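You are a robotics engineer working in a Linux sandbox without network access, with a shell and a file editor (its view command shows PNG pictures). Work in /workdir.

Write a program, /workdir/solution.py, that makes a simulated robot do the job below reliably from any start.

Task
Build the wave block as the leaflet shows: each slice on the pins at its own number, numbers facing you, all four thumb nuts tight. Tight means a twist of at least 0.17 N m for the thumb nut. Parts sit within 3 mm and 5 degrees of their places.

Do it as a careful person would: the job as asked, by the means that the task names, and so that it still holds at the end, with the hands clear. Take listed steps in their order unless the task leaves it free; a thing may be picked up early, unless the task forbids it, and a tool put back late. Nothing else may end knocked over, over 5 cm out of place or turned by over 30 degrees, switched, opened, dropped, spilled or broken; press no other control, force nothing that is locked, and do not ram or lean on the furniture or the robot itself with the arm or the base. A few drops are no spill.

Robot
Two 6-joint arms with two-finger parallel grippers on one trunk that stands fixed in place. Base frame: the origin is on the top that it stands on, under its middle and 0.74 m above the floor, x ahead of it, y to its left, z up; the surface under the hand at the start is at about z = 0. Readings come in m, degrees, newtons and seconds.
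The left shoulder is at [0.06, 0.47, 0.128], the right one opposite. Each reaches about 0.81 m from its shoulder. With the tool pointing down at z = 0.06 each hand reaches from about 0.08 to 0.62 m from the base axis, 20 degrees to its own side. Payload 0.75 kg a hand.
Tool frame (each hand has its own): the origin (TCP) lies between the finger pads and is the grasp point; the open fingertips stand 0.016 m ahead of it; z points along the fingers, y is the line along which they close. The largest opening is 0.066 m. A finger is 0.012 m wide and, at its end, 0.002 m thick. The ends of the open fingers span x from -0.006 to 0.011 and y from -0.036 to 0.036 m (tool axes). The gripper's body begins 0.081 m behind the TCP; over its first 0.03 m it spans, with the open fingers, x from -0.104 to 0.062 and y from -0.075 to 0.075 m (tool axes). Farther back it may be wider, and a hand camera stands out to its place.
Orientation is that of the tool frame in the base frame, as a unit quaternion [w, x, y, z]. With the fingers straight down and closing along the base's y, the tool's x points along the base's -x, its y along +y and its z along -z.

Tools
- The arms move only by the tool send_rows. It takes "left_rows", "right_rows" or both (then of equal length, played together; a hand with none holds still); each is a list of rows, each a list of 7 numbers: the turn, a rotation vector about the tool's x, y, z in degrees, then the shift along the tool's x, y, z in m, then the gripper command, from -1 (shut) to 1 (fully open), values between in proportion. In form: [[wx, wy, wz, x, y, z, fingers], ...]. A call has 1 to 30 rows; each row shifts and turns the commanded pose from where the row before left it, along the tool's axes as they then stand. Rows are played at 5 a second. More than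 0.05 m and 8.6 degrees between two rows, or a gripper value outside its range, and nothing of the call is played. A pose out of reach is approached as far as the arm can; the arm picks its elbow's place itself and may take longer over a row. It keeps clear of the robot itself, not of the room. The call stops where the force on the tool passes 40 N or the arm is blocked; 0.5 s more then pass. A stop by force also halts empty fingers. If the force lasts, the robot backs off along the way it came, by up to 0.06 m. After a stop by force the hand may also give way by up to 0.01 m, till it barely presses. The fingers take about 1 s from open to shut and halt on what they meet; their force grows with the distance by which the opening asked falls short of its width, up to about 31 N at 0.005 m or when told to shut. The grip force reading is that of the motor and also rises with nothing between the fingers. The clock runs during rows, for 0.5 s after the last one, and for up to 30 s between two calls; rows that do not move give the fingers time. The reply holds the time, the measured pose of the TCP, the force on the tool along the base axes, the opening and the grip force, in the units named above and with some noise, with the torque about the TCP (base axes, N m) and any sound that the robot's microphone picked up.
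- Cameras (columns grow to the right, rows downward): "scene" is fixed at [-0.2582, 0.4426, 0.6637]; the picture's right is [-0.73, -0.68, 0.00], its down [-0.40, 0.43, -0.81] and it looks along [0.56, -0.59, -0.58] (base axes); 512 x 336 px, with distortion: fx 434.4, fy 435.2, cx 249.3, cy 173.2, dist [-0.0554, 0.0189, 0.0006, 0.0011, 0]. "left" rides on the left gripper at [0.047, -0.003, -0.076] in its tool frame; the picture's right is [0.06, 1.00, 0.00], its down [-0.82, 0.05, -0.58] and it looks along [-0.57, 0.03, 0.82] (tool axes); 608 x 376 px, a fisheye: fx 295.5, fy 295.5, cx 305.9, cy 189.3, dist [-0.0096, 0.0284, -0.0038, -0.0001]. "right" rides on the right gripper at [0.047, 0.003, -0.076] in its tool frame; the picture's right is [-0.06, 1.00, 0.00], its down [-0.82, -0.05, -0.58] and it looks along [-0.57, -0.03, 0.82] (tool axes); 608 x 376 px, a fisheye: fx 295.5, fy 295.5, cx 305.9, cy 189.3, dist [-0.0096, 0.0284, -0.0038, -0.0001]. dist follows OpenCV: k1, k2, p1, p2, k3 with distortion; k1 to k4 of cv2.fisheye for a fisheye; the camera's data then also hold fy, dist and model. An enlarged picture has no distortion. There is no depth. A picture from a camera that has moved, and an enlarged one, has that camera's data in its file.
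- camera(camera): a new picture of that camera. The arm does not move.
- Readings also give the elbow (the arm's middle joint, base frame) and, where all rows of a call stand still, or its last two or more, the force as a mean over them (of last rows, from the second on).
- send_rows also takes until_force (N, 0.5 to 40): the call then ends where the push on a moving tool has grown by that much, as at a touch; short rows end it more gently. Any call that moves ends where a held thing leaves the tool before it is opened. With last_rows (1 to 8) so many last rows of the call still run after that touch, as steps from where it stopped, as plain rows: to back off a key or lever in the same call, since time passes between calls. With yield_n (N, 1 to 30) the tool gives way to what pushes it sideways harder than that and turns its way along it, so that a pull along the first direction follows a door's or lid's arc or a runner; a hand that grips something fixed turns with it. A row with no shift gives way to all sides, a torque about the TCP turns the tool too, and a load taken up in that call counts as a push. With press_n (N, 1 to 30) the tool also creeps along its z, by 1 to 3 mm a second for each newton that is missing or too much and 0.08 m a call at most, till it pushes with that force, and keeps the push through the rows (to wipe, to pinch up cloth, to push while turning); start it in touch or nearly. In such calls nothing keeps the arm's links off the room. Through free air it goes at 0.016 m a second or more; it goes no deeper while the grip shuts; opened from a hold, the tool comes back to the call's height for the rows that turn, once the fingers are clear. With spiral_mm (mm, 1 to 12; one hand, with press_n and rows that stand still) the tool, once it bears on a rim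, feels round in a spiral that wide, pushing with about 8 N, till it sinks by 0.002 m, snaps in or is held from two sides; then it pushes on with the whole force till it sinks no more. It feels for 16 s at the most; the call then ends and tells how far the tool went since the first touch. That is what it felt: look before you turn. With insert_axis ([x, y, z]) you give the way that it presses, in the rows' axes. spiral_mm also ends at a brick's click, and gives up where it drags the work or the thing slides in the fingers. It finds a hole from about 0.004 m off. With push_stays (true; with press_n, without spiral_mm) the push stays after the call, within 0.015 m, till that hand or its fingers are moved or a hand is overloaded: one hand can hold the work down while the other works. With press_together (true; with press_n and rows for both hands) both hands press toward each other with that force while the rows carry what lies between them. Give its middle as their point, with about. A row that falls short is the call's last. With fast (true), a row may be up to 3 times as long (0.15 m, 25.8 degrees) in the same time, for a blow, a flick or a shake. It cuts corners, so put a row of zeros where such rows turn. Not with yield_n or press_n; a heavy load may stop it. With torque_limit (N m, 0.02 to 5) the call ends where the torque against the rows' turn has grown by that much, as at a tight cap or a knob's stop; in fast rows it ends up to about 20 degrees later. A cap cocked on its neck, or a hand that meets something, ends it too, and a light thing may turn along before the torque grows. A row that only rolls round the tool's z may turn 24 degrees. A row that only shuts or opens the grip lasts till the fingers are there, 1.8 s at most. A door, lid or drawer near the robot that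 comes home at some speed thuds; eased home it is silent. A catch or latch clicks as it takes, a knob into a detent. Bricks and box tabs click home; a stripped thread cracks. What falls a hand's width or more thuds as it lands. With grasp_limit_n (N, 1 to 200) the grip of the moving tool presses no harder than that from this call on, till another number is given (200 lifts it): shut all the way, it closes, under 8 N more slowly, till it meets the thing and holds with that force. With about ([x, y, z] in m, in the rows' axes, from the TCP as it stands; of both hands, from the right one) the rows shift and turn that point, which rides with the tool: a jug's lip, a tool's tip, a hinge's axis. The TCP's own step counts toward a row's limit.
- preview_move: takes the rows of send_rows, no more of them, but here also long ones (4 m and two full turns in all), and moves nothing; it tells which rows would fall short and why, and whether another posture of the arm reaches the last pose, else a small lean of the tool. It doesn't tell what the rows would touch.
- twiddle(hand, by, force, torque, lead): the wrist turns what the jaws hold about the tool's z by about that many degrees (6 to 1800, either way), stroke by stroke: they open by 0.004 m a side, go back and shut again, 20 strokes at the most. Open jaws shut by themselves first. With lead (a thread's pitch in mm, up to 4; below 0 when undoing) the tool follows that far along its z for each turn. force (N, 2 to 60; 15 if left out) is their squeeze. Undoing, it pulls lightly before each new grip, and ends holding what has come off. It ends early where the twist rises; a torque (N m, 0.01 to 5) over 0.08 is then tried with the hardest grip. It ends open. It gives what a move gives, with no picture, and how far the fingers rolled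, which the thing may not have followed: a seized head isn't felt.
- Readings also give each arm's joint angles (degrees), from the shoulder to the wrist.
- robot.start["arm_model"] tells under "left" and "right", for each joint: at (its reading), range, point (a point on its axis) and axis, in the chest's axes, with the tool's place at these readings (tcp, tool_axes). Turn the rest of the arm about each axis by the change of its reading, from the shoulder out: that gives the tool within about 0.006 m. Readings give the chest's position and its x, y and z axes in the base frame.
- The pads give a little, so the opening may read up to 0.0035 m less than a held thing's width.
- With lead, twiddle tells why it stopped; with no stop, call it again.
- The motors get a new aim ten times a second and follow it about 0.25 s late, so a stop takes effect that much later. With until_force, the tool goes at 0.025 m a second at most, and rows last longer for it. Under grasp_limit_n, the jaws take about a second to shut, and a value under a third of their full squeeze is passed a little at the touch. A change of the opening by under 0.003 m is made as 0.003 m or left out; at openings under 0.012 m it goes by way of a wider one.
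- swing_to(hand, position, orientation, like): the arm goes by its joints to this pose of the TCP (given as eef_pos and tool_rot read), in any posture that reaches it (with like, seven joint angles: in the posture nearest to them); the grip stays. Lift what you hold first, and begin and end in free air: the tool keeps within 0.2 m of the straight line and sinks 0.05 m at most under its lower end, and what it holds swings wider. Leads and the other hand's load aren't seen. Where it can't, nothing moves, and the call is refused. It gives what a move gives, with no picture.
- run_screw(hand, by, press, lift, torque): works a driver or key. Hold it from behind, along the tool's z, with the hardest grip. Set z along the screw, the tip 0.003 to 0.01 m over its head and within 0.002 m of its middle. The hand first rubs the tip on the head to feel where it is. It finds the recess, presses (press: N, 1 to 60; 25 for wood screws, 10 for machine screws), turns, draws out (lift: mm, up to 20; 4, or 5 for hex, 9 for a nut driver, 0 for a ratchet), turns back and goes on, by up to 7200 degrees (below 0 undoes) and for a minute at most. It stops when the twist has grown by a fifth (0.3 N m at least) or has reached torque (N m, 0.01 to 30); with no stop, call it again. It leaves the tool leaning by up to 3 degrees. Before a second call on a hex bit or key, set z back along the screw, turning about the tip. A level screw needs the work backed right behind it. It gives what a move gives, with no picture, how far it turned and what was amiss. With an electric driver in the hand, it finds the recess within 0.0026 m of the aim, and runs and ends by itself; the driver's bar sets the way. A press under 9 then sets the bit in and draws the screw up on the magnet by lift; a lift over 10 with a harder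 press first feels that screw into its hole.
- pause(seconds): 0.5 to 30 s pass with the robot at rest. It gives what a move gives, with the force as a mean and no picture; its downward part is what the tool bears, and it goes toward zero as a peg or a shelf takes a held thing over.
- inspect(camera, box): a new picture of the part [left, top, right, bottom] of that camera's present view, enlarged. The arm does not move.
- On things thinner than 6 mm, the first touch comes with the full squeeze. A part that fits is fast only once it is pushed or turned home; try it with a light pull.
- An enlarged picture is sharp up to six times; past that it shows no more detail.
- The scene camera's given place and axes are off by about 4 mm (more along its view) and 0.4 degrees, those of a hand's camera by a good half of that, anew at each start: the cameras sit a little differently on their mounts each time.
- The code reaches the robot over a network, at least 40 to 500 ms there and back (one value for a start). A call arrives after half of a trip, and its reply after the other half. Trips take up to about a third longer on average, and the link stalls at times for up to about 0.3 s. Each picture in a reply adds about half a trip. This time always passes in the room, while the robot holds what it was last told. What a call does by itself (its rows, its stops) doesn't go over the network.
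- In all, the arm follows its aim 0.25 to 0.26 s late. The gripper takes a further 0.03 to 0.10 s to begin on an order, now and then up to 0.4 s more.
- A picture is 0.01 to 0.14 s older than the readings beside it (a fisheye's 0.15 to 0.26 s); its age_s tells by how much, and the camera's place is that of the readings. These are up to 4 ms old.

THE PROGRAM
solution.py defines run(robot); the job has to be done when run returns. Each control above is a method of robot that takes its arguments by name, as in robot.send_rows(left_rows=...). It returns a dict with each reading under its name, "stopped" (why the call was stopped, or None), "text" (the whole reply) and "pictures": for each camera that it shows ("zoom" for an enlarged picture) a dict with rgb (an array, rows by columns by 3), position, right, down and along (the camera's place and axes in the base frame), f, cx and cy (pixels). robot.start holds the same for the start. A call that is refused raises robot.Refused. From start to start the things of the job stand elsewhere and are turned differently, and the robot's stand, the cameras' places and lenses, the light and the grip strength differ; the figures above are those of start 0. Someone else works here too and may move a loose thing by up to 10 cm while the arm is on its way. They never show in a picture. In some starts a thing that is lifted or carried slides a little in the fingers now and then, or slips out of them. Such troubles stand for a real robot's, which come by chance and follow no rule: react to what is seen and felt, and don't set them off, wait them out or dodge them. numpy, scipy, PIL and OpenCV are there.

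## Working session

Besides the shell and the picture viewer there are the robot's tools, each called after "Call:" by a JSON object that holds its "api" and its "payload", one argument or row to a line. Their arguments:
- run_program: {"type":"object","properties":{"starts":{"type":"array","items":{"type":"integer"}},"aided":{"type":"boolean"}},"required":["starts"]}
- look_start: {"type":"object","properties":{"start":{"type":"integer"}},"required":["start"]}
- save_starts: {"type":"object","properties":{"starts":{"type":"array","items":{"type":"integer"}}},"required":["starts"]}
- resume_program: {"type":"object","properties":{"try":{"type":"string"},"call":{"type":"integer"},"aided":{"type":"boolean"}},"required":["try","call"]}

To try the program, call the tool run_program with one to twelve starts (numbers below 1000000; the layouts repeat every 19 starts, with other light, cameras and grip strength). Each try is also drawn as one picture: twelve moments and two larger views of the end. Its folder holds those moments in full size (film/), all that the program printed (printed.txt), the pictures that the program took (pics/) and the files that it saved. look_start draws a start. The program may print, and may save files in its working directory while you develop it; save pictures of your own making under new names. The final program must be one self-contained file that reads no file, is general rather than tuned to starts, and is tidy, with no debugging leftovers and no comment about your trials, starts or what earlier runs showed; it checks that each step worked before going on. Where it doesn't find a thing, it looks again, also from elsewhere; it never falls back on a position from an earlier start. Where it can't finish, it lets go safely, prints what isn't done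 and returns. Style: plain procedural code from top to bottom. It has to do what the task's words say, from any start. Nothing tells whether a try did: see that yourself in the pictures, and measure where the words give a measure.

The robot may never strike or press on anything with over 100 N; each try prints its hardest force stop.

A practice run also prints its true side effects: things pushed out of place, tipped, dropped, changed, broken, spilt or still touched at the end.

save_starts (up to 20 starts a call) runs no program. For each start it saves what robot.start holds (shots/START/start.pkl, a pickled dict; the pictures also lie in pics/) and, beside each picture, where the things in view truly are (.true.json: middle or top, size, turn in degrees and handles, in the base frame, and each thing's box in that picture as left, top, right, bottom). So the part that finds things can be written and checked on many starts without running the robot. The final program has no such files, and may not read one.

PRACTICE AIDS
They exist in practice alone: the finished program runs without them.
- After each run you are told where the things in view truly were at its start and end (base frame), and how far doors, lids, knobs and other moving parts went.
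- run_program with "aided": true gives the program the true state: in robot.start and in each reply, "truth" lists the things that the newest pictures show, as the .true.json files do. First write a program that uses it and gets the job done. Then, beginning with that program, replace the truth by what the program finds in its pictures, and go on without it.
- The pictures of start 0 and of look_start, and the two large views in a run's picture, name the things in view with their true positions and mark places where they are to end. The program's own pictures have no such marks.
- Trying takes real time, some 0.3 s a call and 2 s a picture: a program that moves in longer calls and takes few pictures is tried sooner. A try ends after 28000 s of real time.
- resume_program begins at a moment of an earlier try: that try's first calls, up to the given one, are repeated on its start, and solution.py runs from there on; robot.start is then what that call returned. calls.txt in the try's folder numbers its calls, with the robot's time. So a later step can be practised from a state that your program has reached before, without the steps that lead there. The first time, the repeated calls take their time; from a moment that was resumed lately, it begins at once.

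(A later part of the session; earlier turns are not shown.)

```bash
cd /workdir && cat src/00_head.py src/05_constants.py src/10_geometry.py src/20_shapes.py src/30_fit.py
```

```text
import math

import cv2
import numpy as np
from scipy.optimize import least_squares, linear_sum_assignment
from scipy.spatial import ConvexHull, cKDTree
from scipy.spatial.transform import Rotation

# The kit (m).
WAVE = np.array([64.3, 72.8, 77.0, 75.8, 70.5, 63.2, 56.9, 54.8, 58.1, 66.0, 76.1, 85.3, 90.6]) / 1000
SLICE_HALF_THICKNESS, SLICE_HALF_FOOT, SLICE_HALF_BODY = 0.009, 0.039, 0.022
FOOT_HEIGHT = 0.0147
SLICE_HOLE_RADIUS, STUD_HOLE_RADIUS = 0.0034, 0.0036
SPACER_HALF_WIDTH, SPACER_HALF_LENGTH = 0.0109, 0.0409
BAR_HALF_WIDTH, BAR_HALF_LENGTH = 0.007, 0.163
NUT_HEIGHT, NUT_RADIUS, NUT_FACE_RADIUS, NUT_HOLE_RADIUS = 0.016, 0.012, 0.011, 0.0033
NUT_COLLAR, NUT_COLLAR_RADIUS = 0.006, 0.0075
PLATE_HEIGHT, PLATE_HALF_LENGTH, PLATE_FRONT, PLATE_BACK = 0.0138, 0.1836, -0.0619, 0.0487
STRIP_HALF_LENGTH, STRIP_FRONT, STRIP_BACK = 0.120, -0.059, -0.043
PIN_PITCH, ROW_HALF_SPACING, STUD_X = 0.019, 0.0305, 0.150
PIN_HEIGHT, STUD_HEIGHT = 0.0119, 0.038
PIN_PROFILE = [(0.00295, 0.0), (0.00295, 0.0102), (0.00175, PIN_HEIGHT)]
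STUD_PROFILE = [(0.003, 0.0), (0.003, 0.037), (0.002, STUD_HEIGHT)]
LEAFLET_HALF_WIDTH, LEAFLET_TOP, LEAFLET_DEPTH = 0.211, (0.125, 0.272), 0.16
KIT = {"slice": 12, "spacer": 2, "bar": 2, "nut": 4}

# How high over its seat each kind of part meets its pins or studs (m).
ENTRY = {"slice": PIN_HEIGHT, "spacer": STUD_HEIGHT, "bar": STUD_HEIGHT - FOOT_HEIGHT, "nut": STUD_HEIGHT - 2 * FOOT_HEIGHT}

# The ways in which a part may lie, each a quarter turn from the one before: the axis of its own that points up,
# and the point at which the pads take it for that turn, with its width there (m).
UPRIGHT = ((0, 0, 1), None, None)
LIES = {"slice": [UPRIGHT, ((1, 0, 0), (0.002, 0, 0.036), 2 * SLICE_HALF_BODY)],
        "spacer": [UPRIGHT, ((0, 1, 0), (0, 0.022, 0.0105), 2 * SPACER_HALF_WIDTH),
                   ((1, 0, 0), (0.001, 0.022, FOOT_HEIGHT / 2), FOOT_HEIGHT)],
        "bar": [UPRIGHT],
        "nut": [UPRIGHT, ((1, 0, 0), (0, 0, 0.0105), 2 * NUT_RADIUS), ((0, 0, -1), (0, 0, 0.0055), 2 * NUT_RADIUS)]}

# The printed figures as strokes (mm), and how warm the white, grey and blue slices look beside the table.
FIGURES = {
    "0": [[(0, 5.5), (2.3, 4), (3.1, 0), (2.3, -4), (0, -5.5), (-2.3, -4), (-3.1, 0), (-2.3, 4), (0, 5.5)]],
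    "1": [[(-3, 3.3), (0.3, 5.4), (0.3, -5.4)], [(-3.1, -5.4), (3.4, -5.4)]],
    "2": [[(-3, 3), (-2, 5), (0, 5.5), (2.2, 4.8), (3, 3), (2, 0.6), (-1.5, -2.4), (-3.2, -5.4), (3.5, -5.4)]],
    "3": [[(-3, 3.4), (-1.8, 5.1), (0, 5.5), (2.3, 4.7), (2.8, 2.8), (1.6, 0.7), (-0.7, 0.1), (1.6, -0.3),
           (3.2, -2.6), (2.3, -4.8), (0, -5.5), (-2.2, -4.8), (-3.3, -3)]],
    "4": [[(2, -5.6), (2, 5.4), (1, 5.4), (-3.8, -2.6), (4, -2.6)]],
    "5": [[(3, 5.4), (-2.5, 5.4), (-2.9, 0), (0, 1.2), (2.4, 0.3), (3.3, -2), (2.3, -4.7), (0, -5.5),
           (-2.2, -4.8), (-3.2, -3.2)]],
    "6": [[(2.8, 4), (1.5, 5.3), (0, 5.5), (-2.2, 4), (-3.1, 0), (-2.3, -4.2), (0, -5.5), (2.3, -4.6), (3.2, -2),
           (2.3, 0.4), (0.2, 1.2), (-2.8, -0.5)]],
    "7": [[(-3.4, 5.4), (3.2, 5.4), (0.2, 0), (-1, -5.6)]],
    "8": [[(0, 0.3), (-2.3, 1.3), (-2.8, 3.2), (-1.8, 5.1), (1.8, 5.1), (2.8, 3.2), (2.3, 1.3), (0, 0.3), (-2.6, -0.8),
           (-3.2, -2.8), (-2, -5.1), (2, -5.1), (3.2, -2.8), (2.6, -0.8), (0, 0.3)]],
    "9": [[(-2.8, -4), (-1.5, -5.3), (0, -5.5), (2.2, -4), (3.1, 0), (2.3, 4.2), (0, 5.5), (-2.3, 4.6), (-3.2, 2),
           (-2.3, -0.4), (-0.2, -1.2), (2.8, 0.5)]],
}
SLICE_WARMTH = {1: 0.33, 2: 0.09, 0: -0.28}

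# The hand (m, tool frame; a finger's y counts outward from its pad).
HANDS = ("left", "right")
FULL_GAP = 0.066
FINGER_EDGES = np.array([[8.35, 0.47, 18.46], [-1.6, 0.09, 17.5], [16.2, 18.0, -21.2], [-20.5, 5.3, -34.2]]) / 1000
FINGER_SECTIONS = np.array([[-2.5, 9, 0, 2.5, 18], [-10, 13, 1.8, 11, -2], [-17, 18, 3.7, 18.5, -21],
                            [-27, 31, 6.5, 26, -46], [-27, 31, 7.5, 26, -56], [-22, 24, 8, 26, -68]]) / 1000
HAND_BOXES = np.array([[-22, 24, -75, 75, -94, -68], [20, 62, -16, 16, -98, -72],
                       [-104, -25, -26, 26, -138, -90], [-32, 32, -32, 32, -230, -90]]) / 1000
PAD = np.array([0.003, 0.0, 0.012])
CAMERA_PLACE, PICTURE_SIZE = np.array([0.047, 0.0, -0.076]), (608, 376)

# The arm (m and degrees), with the joints of both arms counted the same way round.
UPPER_ARM, FOREARM, WRIST_TO_TCP, STRAIGHT_ELBOW = np.array([0.05955, 0.0, 0.3]), 0.3, 0.2, 12.0
JOINT_LOW = np.array([-120.0, -95.0, 16.0, -95.0, 14.0, -170.0])
JOINT_HIGH = np.array([120.0, 66.0, 166.0, 95.0, 122.0, 170.0])
JOINT_FRICTION = np.array([0.16, 0.4, 0.4, 0.16, 0.17, 0.16])
FRICTION_PER_LEVER, SAG_PER_LEVER = np.array([0, 1.9, 0, 0, 0, 0]), np.array([0, 3.9, 1.0, 0, 0, 0])
TRUNK_PROFILE = [(0.062, 0.0), (0.062, 0.8)]
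BASE_PROFILES = [(0.1, 0.0), (0.122, 0.045), (0.122, 0.092)], [(0.074, 0.0), (0.074, 0.18)]
ROW_SHIFT, ROW_TURN, ROWS_PER_CALL = 0.048, 8.4, 30
DOWN = np.diag([-1.0, 1.0, -1.0])

# The top on which the work lies (m).
WORK_AREA, MAP_CELL, CLUTTER_CELL = (0.02, 0.74, -0.62, 0.46), 0.002, 0.004
HOME, TRAVEL_ROOM, TRAVEL_HEIGHT = np.array([0.26, 0.0, 0.27]), 0.016, 0.105

# How far a hand may draw back along its fingers before it rises (m).
BACKS = (0.0, 0.03, 0.06)

# Points of the table that each hand looks at first (m), with the camera's yaw and lean (degrees).
SURVEY = {
    "right": [(0.27, -0.17, 0, 10), (0.23, -0.1, 20, 0), (0.3, -0.04, 90, 0), (0.28, -0.16, 90, 15),
              (0.3, -0.28, 100, 10), (0.17, -0.25, 75, 10), (0.4, -0.15, 0, 5), (0.52, -0.13, 10, -20),
              (0.55, -0.42, 0, -15), (0.44, -0.45, 0, 5), (0.33, -0.44, 0, 10), (0.25, -0.47, 0, 22),
              (0.35, -0.53, -90, 5), (0.35, -0.41, -90, 10), (0.33, -0.27, -80, 25)],
    "left": [(0.28, -0.09, -35, -12), (0.22, 0.02, -5, 5), (0.28, -0.13, -90, -20), (0.29, 0.0, -90, 0),
             (0.15, 0.08, -60, 10), (0.33, 0.1, -100, 10), (0.38, 0.22, -90, 10), (0.3, 0.16, 0, 12),
             (0.42, 0.12, 0, 5), (0.54, 0.15, 0, -18), (0.38, 0.34, -20, 10), (0.36, 0.1, 60, 25)],
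}

# How far each finger stands off a part before it is taken and after it is seated (m), and what a regrasp costs.
PICK_SLACK, TIGHT_SLACK, SEAT_SLACK, REGRASP_COST = 0.007, 0.004, 0.003, 3.0

# The share of a thing's edges that a picture has to show for it to count as seen, and under which it is gone.
SEEN, GONE = 0.42, 0.25

# Turning a nut: the TCP's height over the bar and the fingers' opening (m), and the strokes to choose from (degrees).
NUT_TOOL_HEIGHT, NUT_GAP, STROKES = 0.023, 0.031, (135, 90, 45)

# A nut that comes to a stop before it has been turned this far (degrees) hasn't run down its thread.
LEAST_TURN = 1080

# Twists as they are read, with the wrist's friction (N m): a nut that has come down, is tight, and needs no more.
SNUG, TIGHT, FIRM = 0.14, 0.21, 0.30
# ---------------------------------------------------------------- poses and lenses

def frame(position=(0, 0, 0), rotation=None):
    pose = np.eye(4)
    pose[:3, 3] = position
    if rotation is not None:
        pose[:3, :3] = rotation
    return pose


def turn(axis, degrees):
    c, s = math.cos(math.radians(degrees)), math.sin(math.radians(degrees))
    if axis == "x":
        return np.array([[1, 0, 0], [0, c, -s], [0, s, c]])
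    if axis == "y":
        return np.array([[c, 0, s], [0, 1, 0], [-s, 0, c]])
    return np.array([[c, -s, 0], [s, c, 0], [0, 0, 1]])


def upright(x, y, z, yaw):
    return frame((x, y, z), turn("z", yaw))


def raised(pose, height):
    return frame((0, 0, height)) @ pose


def inverse(pose):
    back = pose[:3, :3].T
    return frame(-back @ pose[:3, 3], back)


def carry(pose, points):
    return np.asarray(points) @ pose[:3, :3].T + pose[:3, 3]


def rotation_of(vector):
    return cv2.Rodrigues(np.asarray(vector, float))[0]


def vector_of(rotation):
    return Rotation.from_matrix(rotation).as_rotvec()


def pose_of(step):
    """The pose given by a shift (m) and a rotation vector (radians)."""
    return frame(step[:3], rotation_of(step[3:]))


def step_of(pose):
    return np.concatenate([pose[:3, 3], vector_of(pose[:3, :3])])


def spread(shift_mm, turn_degrees):
    """Six standard deviations in m and radians; each argument is one number or three."""
    return np.concatenate([np.ones(3) * shift_mm / 1000, np.radians(np.ones(3) * turn_degrees)])


def yaw_of(pose):
    return math.degrees(math.atan2(pose[1, 0], pose[0, 0]))


def levelled(pose):
    return upright(*pose[:2, 3], 0, yaw_of(pose))


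def lying_like(pose, model):
    """The pose with the height and the tilt of another one."""
    return frame((*pose[:2, 3], model[2, 3]), turn("z", yaw_of(pose @ inverse(model))) @ model[:3, :3])


def level_spread(pose, shift_mm, turn_degrees):
    """The doubt about a thing that lies at this pose: it may be shifted and turned, but hardly raised or tilted."""
    up = np.abs(pose[2, :3])
    return spread(shift_mm + (0.9 - shift_mm) * up, 0.2 + (turn_degrees - 0.2) * up)


def apart(first, second):
    """Distance (m) and angle (degrees) between two poses."""
    step = step_of(inverse(first) @ second)
    return np.linalg.norm(step[:3]), math.degrees(np.linalg.norm(step[3:]))


def unit(vectors):
    vectors = np.asarray(vectors, float)
    return vectors / (np.linalg.norm(vectors, axis=-1, keepdims=True) + 1e-12)


def lens_pixels(lens, points):
    """Pixels of points that are given in the camera's own frame."""
    x, y, z = points[..., 0], points[..., 1], points[..., 2]
    if lens.get("model") == "fisheye":
        radius = np.hypot(x, y) + 1e-12
        angle = np.arctan2(radius, z)
        k, square = lens["dist"], np.minimum(angle * angle, 2.5)
        scale = angle * (1 + square * (k[0] + square * (k[1] + square * (k[2] + square * k[3])))) / radius
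    else:
        scale = 1 / np.maximum(z, 1e-4)
    return np.stack([lens["f"] * x * scale + lens["cx"],
                     lens.get("fy", lens["f"]) * y * scale + lens["cy"]], -1)


def lens_rays(lens, pixels):
    a = (pixels[..., 0] - lens["cx"]) / lens["f"]
    b = (pixels[..., 1] - lens["cy"]) / lens.get("fy", lens["f"])
    if lens.get("model") != "fisheye":
        return unit(np.stack([a, b, np.ones_like(a)], -1))
    bent = np.hypot(a, b) + 1e-12
    angle, k = bent, lens["dist"]
    for _ in range(6):
        square = angle * angle
        angle = bent / (1 + square * (k[0] + square * (k[1] + square * (k[2] + square * k[3]))))
    return np.stack([a * np.sin(angle) / bent, b * np.sin(angle) / bent, np.cos(angle)], -1)


def pixels_of(view, points):
    return lens_pixels(view["lens"], (points - view["pose"][:3, 3]) @ view["pose"][:3, :3])


def ground_points(view, pixels, height):
    """Where the rays through these pixels meet a level plane."""
    rays = lens_rays(view["lens"], np.asarray(pixels, float)) @ view["pose"][:3, :3].T
    eye = view["pose"][:3, 3]
    return eye + rays * ((height - eye[2]) / np.minimum(rays[..., 2], -1e-3))[..., None]


def sample(image, pixels, nearest=False):
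    """The image's values at an array of pixels of any shape; 0 outside."""
    flat = np.clip(pixels.reshape(-1, 2), -50, 5000).astype(np.float32)
    count = len(flat)
    flat = np.pad(flat, ((0, -count % 256 if count else 256), (0, 0))).reshape(-1, 256, 2)
    values = cv2.remap(image, flat, None, cv2.INTER_NEAREST if nearest else cv2.INTER_LINEAR)
    return values.reshape((-1,) + image.shape[2:])[:count].reshape(pixels.shape[:-1] + image.shape[2:])


# ---------------------------------------------------------------- shapes of the parts

def empty_shape():
    return {"points": np.zeros((0, 3)), "tangents": np.zeros((0, 3)), "solids": [], "rounds": []}


def add_line(shape, start, end, gap=0.003):
    start, end = np.array(start, float), np.array(end, float)
    length = np.linalg.norm(end - start)
    count = int(np.clip(round(length / gap), 3, 36))
    share = (0.0012 + (length - 0.0024) * (np.arange(count) + 0.5) / count) / length
    shape["points"] = np.vstack([shape["points"], start + share[:, None] * (end - start)])
    shape["tangents"] = np.vstack([shape["tangents"], np.tile((end - start) / length, (count, 1))])


def add_loop(shape, corners):
    for index, corner in enumerate(corners):
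        add_line(shape, corner, corners[index - 1])


def circle(x, y, z, radius, count):
    angles = np.arange(count) * 2 * np.pi / count
    return np.stack([x + radius * np.cos(angles), y + radius * np.sin(angles), np.full(count, z)], 1)


def add_ring(shape, x, y, z, radius, count=14):
    shape["points"] = np.vstack([shape["points"], circle(x, y, z, radius, count)])
    shape["tangents"] = np.vstack([shape["tangents"], np.cross([0, 0, 1], circle(0, 0, 0, 1, count))])


def solid_of(corners):
    """A convex body as its corners and its faces' planes."""
    corners = np.array(corners, float)
    return {"corners": corners, "planes": np.unique(np.round(ConvexHull(corners).equations, 7), axis=0)}


def rectangle(x0, x1, y0, y1, z):
    return [(x0, y0, z), (x1, y0, z), (x1, y1, z), (x0, y1, z)]


def box(x0, x1, y0, y1, z0, z1):
    return solid_of(rectangle(x0, x1, y0, y1, z0) + rectangle(x0, x1, y0, y1, z1))


def add_block(shape, half_x, half_y, height):
    low, high = (rectangle(-half_x, half_x, -half_y, half_y, z) for z in (0, height))
    add_loop(shape, low)
    add_loop(shape, high)
    for below, above in zip(low, high):
        add_line(shape, below, above)
    shape["solids"].append(solid_of(low + high))


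def add_round(shape, x, y, profile):
    """A turned body on an upright axis; profile lists (radius, height) from the bottom up."""
    shape["rounds"].append((x, y, np.array(profile)))
    shape["solids"].append(solid_of(np.vstack([circle(x, y, z, r, 10) for r, z in profile])))


def slice_shape(number):
    """Origin under the middle; x points to the next higher number, the numbered end is at -y."""
    shape = empty_shape()
    x, foot, body = SLICE_HALF_THICKNESS, SLICE_HALF_FOOT, SLICE_HALF_BODY
    tops = {-1: WAVE[number - 1], 1: WAVE[number]}
    add_loop(shape, rectangle(-x, x, -foot, foot, 0))
    for end in (-1, 1):
        add_loop(shape, rectangle(-x, x, end * body, end * foot, FOOT_HEIGHT))
        add_ring(shape, 0, end * ROW_HALF_SPACING, FOOT_HEIGHT, SLICE_HOLE_RADIUS)
        for side in (-1, 1):
            add_line(shape, (side * x, end * foot, 0), (side * x, end * foot, FOOT_HEIGHT))
            add_line(shape, (side * x, end * body, FOOT_HEIGHT), (side * x, end * body, tops[side]))
    top = [(side * x, end * body, tops[side]) for side, end in ((-1, -1), (1, -1), (1, 1), (-1, 1))]
    add_loop(shape, top)
    shape["solids"] = [box(-x, x, -foot, foot, 0, FOOT_HEIGHT), solid_of(rectangle(-x, x, -body, body, 0) + top)]
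    return shape


def drilled_shape(half_x, half_y, hole_y):
    """A spacer or a bar: origin under the middle, the two holes along y."""
    shape = empty_shape()
    add_block(shape, half_x, half_y, FOOT_HEIGHT)
    for end in (-1, 1):
        add_ring(shape, 0, end * hole_y, FOOT_HEIGHT, STUD_HOLE_RADIUS)
    return shape


def pin_x(number):
    return (number - 6.5) * PIN_PITCH


def plate_shape():
    """Origin on the table under the pins' middle, with the axes of a slice that sits on it."""
    shape = empty_shape()
    outline = rectangle(-PLATE_HALF_LENGTH, PLATE_HALF_LENGTH, PLATE_FRONT, PLATE_BACK, PLATE_HEIGHT)
    add_loop(shape, outline)
    add_loop(shape, rectangle(-STRIP_HALF_LENGTH, STRIP_HALF_LENGTH, STRIP_FRONT, STRIP_BACK, PLATE_HEIGHT))
    shape["solids"].append(box(-PLATE_HALF_LENGTH, PLATE_HALF_LENGTH, PLATE_FRONT, PLATE_BACK, 0, PLATE_HEIGHT))
    for y in (-ROW_HALF_SPACING, ROW_HALF_SPACING):
        for number in range(1, 13):
            add_round(shape, pin_x(number), y, [(r, PLATE_HEIGHT + z) for r, z in PIN_PROFILE])
        for x in (-STUD_X, STUD_X):
            add_round(shape, x, y, [(r, PLATE_HEIGHT + z) for r, z in STUD_PROFILE])
    return shape


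def nut_shape():
    shape = empty_shape()
    add_ring(shape, 0, 0, NUT_HEIGHT, NUT_HOLE_RADIUS, 20)
    add_ring(shape, 0, 0, NUT_HEIGHT, NUT_FACE_RADIUS, 32)
    add_ring(shape, 0, 0, 0, NUT_HOLE_RADIUS, 20)
    add_ring(shape, 0, 0, 0, NUT_COLLAR_RADIUS, 24)
    add_round(shape, 0, 0, [(NUT_RADIUS, NUT_COLLAR), (NUT_RADIUS, NUT_HEIGHT - 0.001)])
    shape["solids"].append(solid_of(np.vstack([circle(0, 0, z, NUT_COLLAR_RADIUS, 12) for z in (0, NUT_HEIGHT - 0.001)])))
    return shape


def leaflet_shape():
    """Origin under the middle of the leaning sheet's lower edge, with y pointing away from the reader."""
    shape = empty_shape()
    half = LEAFLET_HALF_WIDTH
    sheet = [(-half, 0, 0), (half, 0, 0), (half, *LEAFLET_TOP), (-half, *LEAFLET_TOP)]
    add_loop(shape, sheet)
    shape["solids"].append(solid_of(sheet + [(-half, LEAFLET_DEPTH, 0), (half, LEAFLET_DEPTH, 0)]))
    return shape


def kit_shapes():
    shapes = {number: slice_shape(number) for number in range(1, 13)}
    low = shapes[1]["points"][:, 2] < WAVE.min() - 0.003
    shapes["slice"] = dict(shapes[7], points=shapes[1]["points"][low], tangents=shapes[1]["tangents"][low])
    shapes["spacer"] = drilled_shape(SPACER_HALF_WIDTH, SPACER_HALF_LENGTH, ROW_HALF_SPACING)
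    shapes["bar"] = drilled_shape(BAR_HALF_WIDTH, BAR_HALF_LENGTH, STUD_X)
    shapes["nut"] = nut_shape()
    for shape in shapes.values():
        shape["skin"] = skin_of(shape["solids"], 0.008)
    return {**shapes, "plate": plate_shape(), "leaflet": leaflet_shape()}


def rest_of(shape, up):
    """The pose at which a shape lies on the table, around the origin, with this axis of its own pointing up."""
    ahead = np.roll(up, -1)
    rotation = np.array([np.cross(ahead, up), ahead, up], float)
    corners = np.vstack([solid["corners"] for solid in shape["solids"]]) @ rotation.T
    return frame(-corners.min(0) - np.ptp(corners, axis=0) * [0.5, 0.5, 0], rotation)


def finger_solids(gap):
    solids = []
    for side in (-1, 1):
        rings = [rectangle(x0, x1, side * (gap / 2 + y0), side * (gap / 2 + y1), z)
                 for x0, x1, y0, y1, z in FINGER_SECTIONS]
        solids += [solid_of(sum(rings[:3], [])), solid_of(sum(rings[2:], []))]
    return solids


def finger_shape(gap):
    """The fingers' edges that stand out in the hand's own camera."""
    shape = empty_shape()
    for side in (-1, 1):
        near_tip, far_tip, near_root, far_root = (FINGER_EDGES + [0, gap / 2, 0]) * [1, side, 1]
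        add_line(shape, near_tip, far_tip, 0.001)
        add_line(shape, near_tip, near_root, 0.002)
        add_line(shape, far_tip, far_root, 0.003)
    return shape


def shape_about(shape, origin):
    """The same shape with its origin at this point."""
    return {"points": shape["points"] - origin, "tangents": shape["tangents"],
            "solids": [solid_of(solid["corners"] - origin) for solid in shape["solids"]],
            "rounds": [(x - origin[0], y - origin[1], profile - [0, origin[2]]) for x, y, profile in shape["rounds"]]}


def outline_points(shape, eye):
    """Points and tangents of a shape's edges and of its round bodies' rims as seen from eye."""
    points, tangents = [shape["points"]], [shape["tangents"]]
    for x, y, profile in shape["rounds"]:
        sight = unit(np.array([x, y, profile[:, 1].mean()]) - eye)
        across = unit(np.cross(sight, [1e-4, 0, 1]))
        count = 10 if profile[:, 0].max() < 0.005 else 24
        flat = circle(0, 0, 0, 1, count * 2)[1::2]
        outward = flat[:, :1] * across + flat[:, 1:2] * np.cross(sight, across)
        level = np.linalg.norm(outward[:, :2], axis=1)
        rim = profile[np.argmax(level[:, None] * profile[:, 0] + outward[:, 2:] * profile[:, 1], axis=1)]
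        points.append(np.column_stack([(x, y) + unit(outward[:, :2]) * rim[:, :1], rim[:, 1]]))
        tangents.append(np.cross(sight, outward))
        if abs(sight[2]) < 0.99:
            (radius, low), (_, high) = profile[:2]
            heights = np.linspace(low, high, max(4, int((high - low) / 0.003) + 2))[1:-1]
            for side in (-1, 1):
                points.append(np.array([x, y, 0]) + side * radius * across + heights[:, None] * [0, 0, 1])
                tangents.append(np.tile([0.0, 0.0, 1.0], (len(heights), 1)))
    return np.vstack(points), np.vstack(tangents)


def hidden(points, eye, bodies, swell=0.0):
    """Which points are covered by the bodies, a list of (solids, pose), grown by swell."""
    covered = np.zeros(len(points), bool)
    for solids, pose in bodies:
        back = inverse(pose)
        start, origin = carry(back, points), carry(back, eye)
        way = origin - start
        length = np.einsum("ij,ij->i", way, way)
        for solid in solids:
            middle = solid["corners"].mean(0)
            reach = np.linalg.norm(solid["corners"] - middle, axis=1).max() + 2 * max(swell, 0)
            share = np.clip(np.einsum("ij,ij->i", middle - start, way) / length, 0, 1)
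            near = np.nonzero(np.linalg.norm(start + share[:, None] * way - middle, axis=1) < reach)[0]
            if len(near) == 0:
                continue
            height = start[near] @ solid["planes"][:, :3].T + solid["planes"][:, 3] - swell
            rate = way[near] @ solid["planes"][:, :3].T
            crossing = -height / np.where(np.abs(rate) < 1e-12, 1e-12, rate)
            enter = np.where(rate <= -1e-12, crossing, 0).max(1)
            leave = np.where(rate > -1e-12, crossing, 1).min(1)
            covered[near] |= np.maximum(enter, 0) < np.minimum(leave, 1)
    return covered


# ---------------------------------------------------------------- fitting shapes to pictures

def make_view(picture, pose):
    lens = {key: picture[key] for key in ("f", "fy", "cx", "cy", "dist", "model") if key in picture}
    image = cv2.GaussianBlur(np.asarray(picture["rgb"], np.float32), (0, 0), 0.7)
    rows, columns = np.indices(image.shape[:2])
    clear = np.zeros(image.shape[:2], np.uint8)
    clear[3:-3, 3:-3] = 1
    if lens.get("model") == "fisheye":
        clear[np.hypot(columns - lens["cx"], rows - lens["cy"]) > 1.08 * lens["f"]] = 0
    return {"lens": lens, "image": image, "clear": clear, "pose": pose}


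def visible_edges(view, shape, pose, blockers):
    """The shape's edge points that the view can see: own-frame points, pixels and pixel normals."""
    eye = view["pose"][:3, 3]
    points, tangents = outline_points(shape, carry(inverse(pose), eye))
    placed = carry(pose, points)
    pixels = pixels_of(view, placed)
    keep = sample(view["clear"], pixels, True) > 0
    keep[keep] = ~hidden(placed[keep], eye, [(shape["solids"], pose)], -0.00015)
    keep[keep] = ~hidden(placed[keep], eye, blockers, -0.00015)
    points, pixels = points[keep], pixels[keep]
    along = pixels_of(view, carry(pose, points + tangents[keep] * 1e-4)) - pixels
    span = np.linalg.norm(along, axis=1) * np.linalg.norm(placed[keep] - eye, axis=1) / view["lens"]["f"]
    keep = span > 0.15e-4
    return points[keep], pixels[keep], unit(along[keep]) @ np.array([[0.0, 1.0], [-1.0, 0.0]])


def edge_profiles(view, pixels, normals, reach):
    """Offsets along the normals and the contrast of an edge at each of them."""
    offsets = np.arange(-math.ceil(reach * 2) - 2, math.ceil(reach * 2) + 3) * 0.5
    line = pixels[:, None] + offsets[:, None] * normals[:, None]
    aside = (normals @ np.array([[0.0, 1.0], [-1.0, 0.0]]))[:, None]
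    colours = sum(sample(view["image"], line + shift * aside) for shift in (-0.8, 0.8)) / 2
    change = np.linalg.norm(colours[:, 2:] - colours[:, :-2], axis=2)
    return offsets[1:-1], change, colours[:, 1:-1].mean(2)


def find_edges(view, pixels, normals, reach):
    """For each pixel, the offset to the likeliest edge within reach, and how clear it is (0 to 1)."""
    offsets, change, brightness = edge_profiles(view, pixels, normals, reach)
    inner = change[:, 1:-1]
    peak = (inner >= change[:, :-2]) & (inner > change[:, 2:])
    clarity = np.clip((inner - 1.5) / (0.07 * brightness[:, 1:-1] + 2.5), 0, None)
    clarity = peak * clarity / (1 + clarity)
    best = np.argmax(clarity ** 2 * np.exp(-(offsets[1:-1] / reach) ** 2), axis=1)
    index = np.arange(len(pixels))
    before, top, after = change[index, best], change[index, best + 1], change[index, best + 2]
    fine = np.clip((after - before) / (2 * (2 * top - before - after) + 1e-9), -0.5, 0.5)
    return offsets[best + 1] + 0.5 * fine, clarity[index, best]


def edge_slopes(view, points, normals, pose):
    """How the edge points move along their normals for a small step of the pose in its own frame."""
    placed = carry(pose, points)
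    pixels = pixels_of(view, placed)
    slopes = np.stack([np.sum((pixels_of(view, placed + 1e-5 * pose[:3, axis]) - pixels) * normals, 1)
                       for axis in range(3)], 1) / 1e-5
    return np.hstack([slopes, np.cross(points, slopes)])


def fit_pose(views, shape, guess, sigma, blockers=(), reaches=(6, 4, 2.5, 1.5, 1.5), start=None):
    """Fit a shape's edges to the views, with sigma as the doubt about the guess in its own frame.

    Returns the pose, the share of edge points that met an edge, their count and the fit's weight.
    """
    pose = guess if start is None else start
    weight, support, count = np.zeros((6, 6)), 0.0, 0
    for reach in reaches:
        slopes, offsets, clarity = [], [], []
        for view in views:
            points, pixels, normals = visible_edges(view, shape, pose, blockers)
            scale = view["lens"]["f"] / 300
            offset, clear = find_edges(view, pixels, normals, reach * scale ** 0.8)
            slopes.append(edge_slopes(view, points, normals, pose) / scale ** 0.5)
            offsets.append(offset / scale ** 0.5)
            clarity.append(clear)
        slopes, offsets, clarity = np.vstack(slopes), np.concatenate(offsets), np.concatenate(clarity)
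        count = len(offsets)
        if count < 8:
            return {"pose": pose, "support": 0.0, "count": count, "weight": np.zeros((6, 6))}
        drift, step = step_of(inverse(guess) @ pose), np.zeros(6)
        for width in np.array([0.8, 0.5, 0.35, 0.3]) * reach:
            trust = clarity ** 2 / (1 + ((offsets - slopes @ step) / width) ** 2) ** 2 / (0.35 * reach) ** 2
            weight = slopes.T @ (slopes * trust[:, None])
            step = np.linalg.solve(weight + np.diag(sigma ** -2.0), slopes.T @ (trust * offsets) - drift / sigma ** 2)
        pose = pose @ pose_of(step)
        support = float(np.mean(np.minimum(clarity * 2, 1) * np.exp(-((offsets - slopes @ step) / 0.9) ** 2)))
    return {"pose": pose, "support": support, "count": count, "weight": weight}
```

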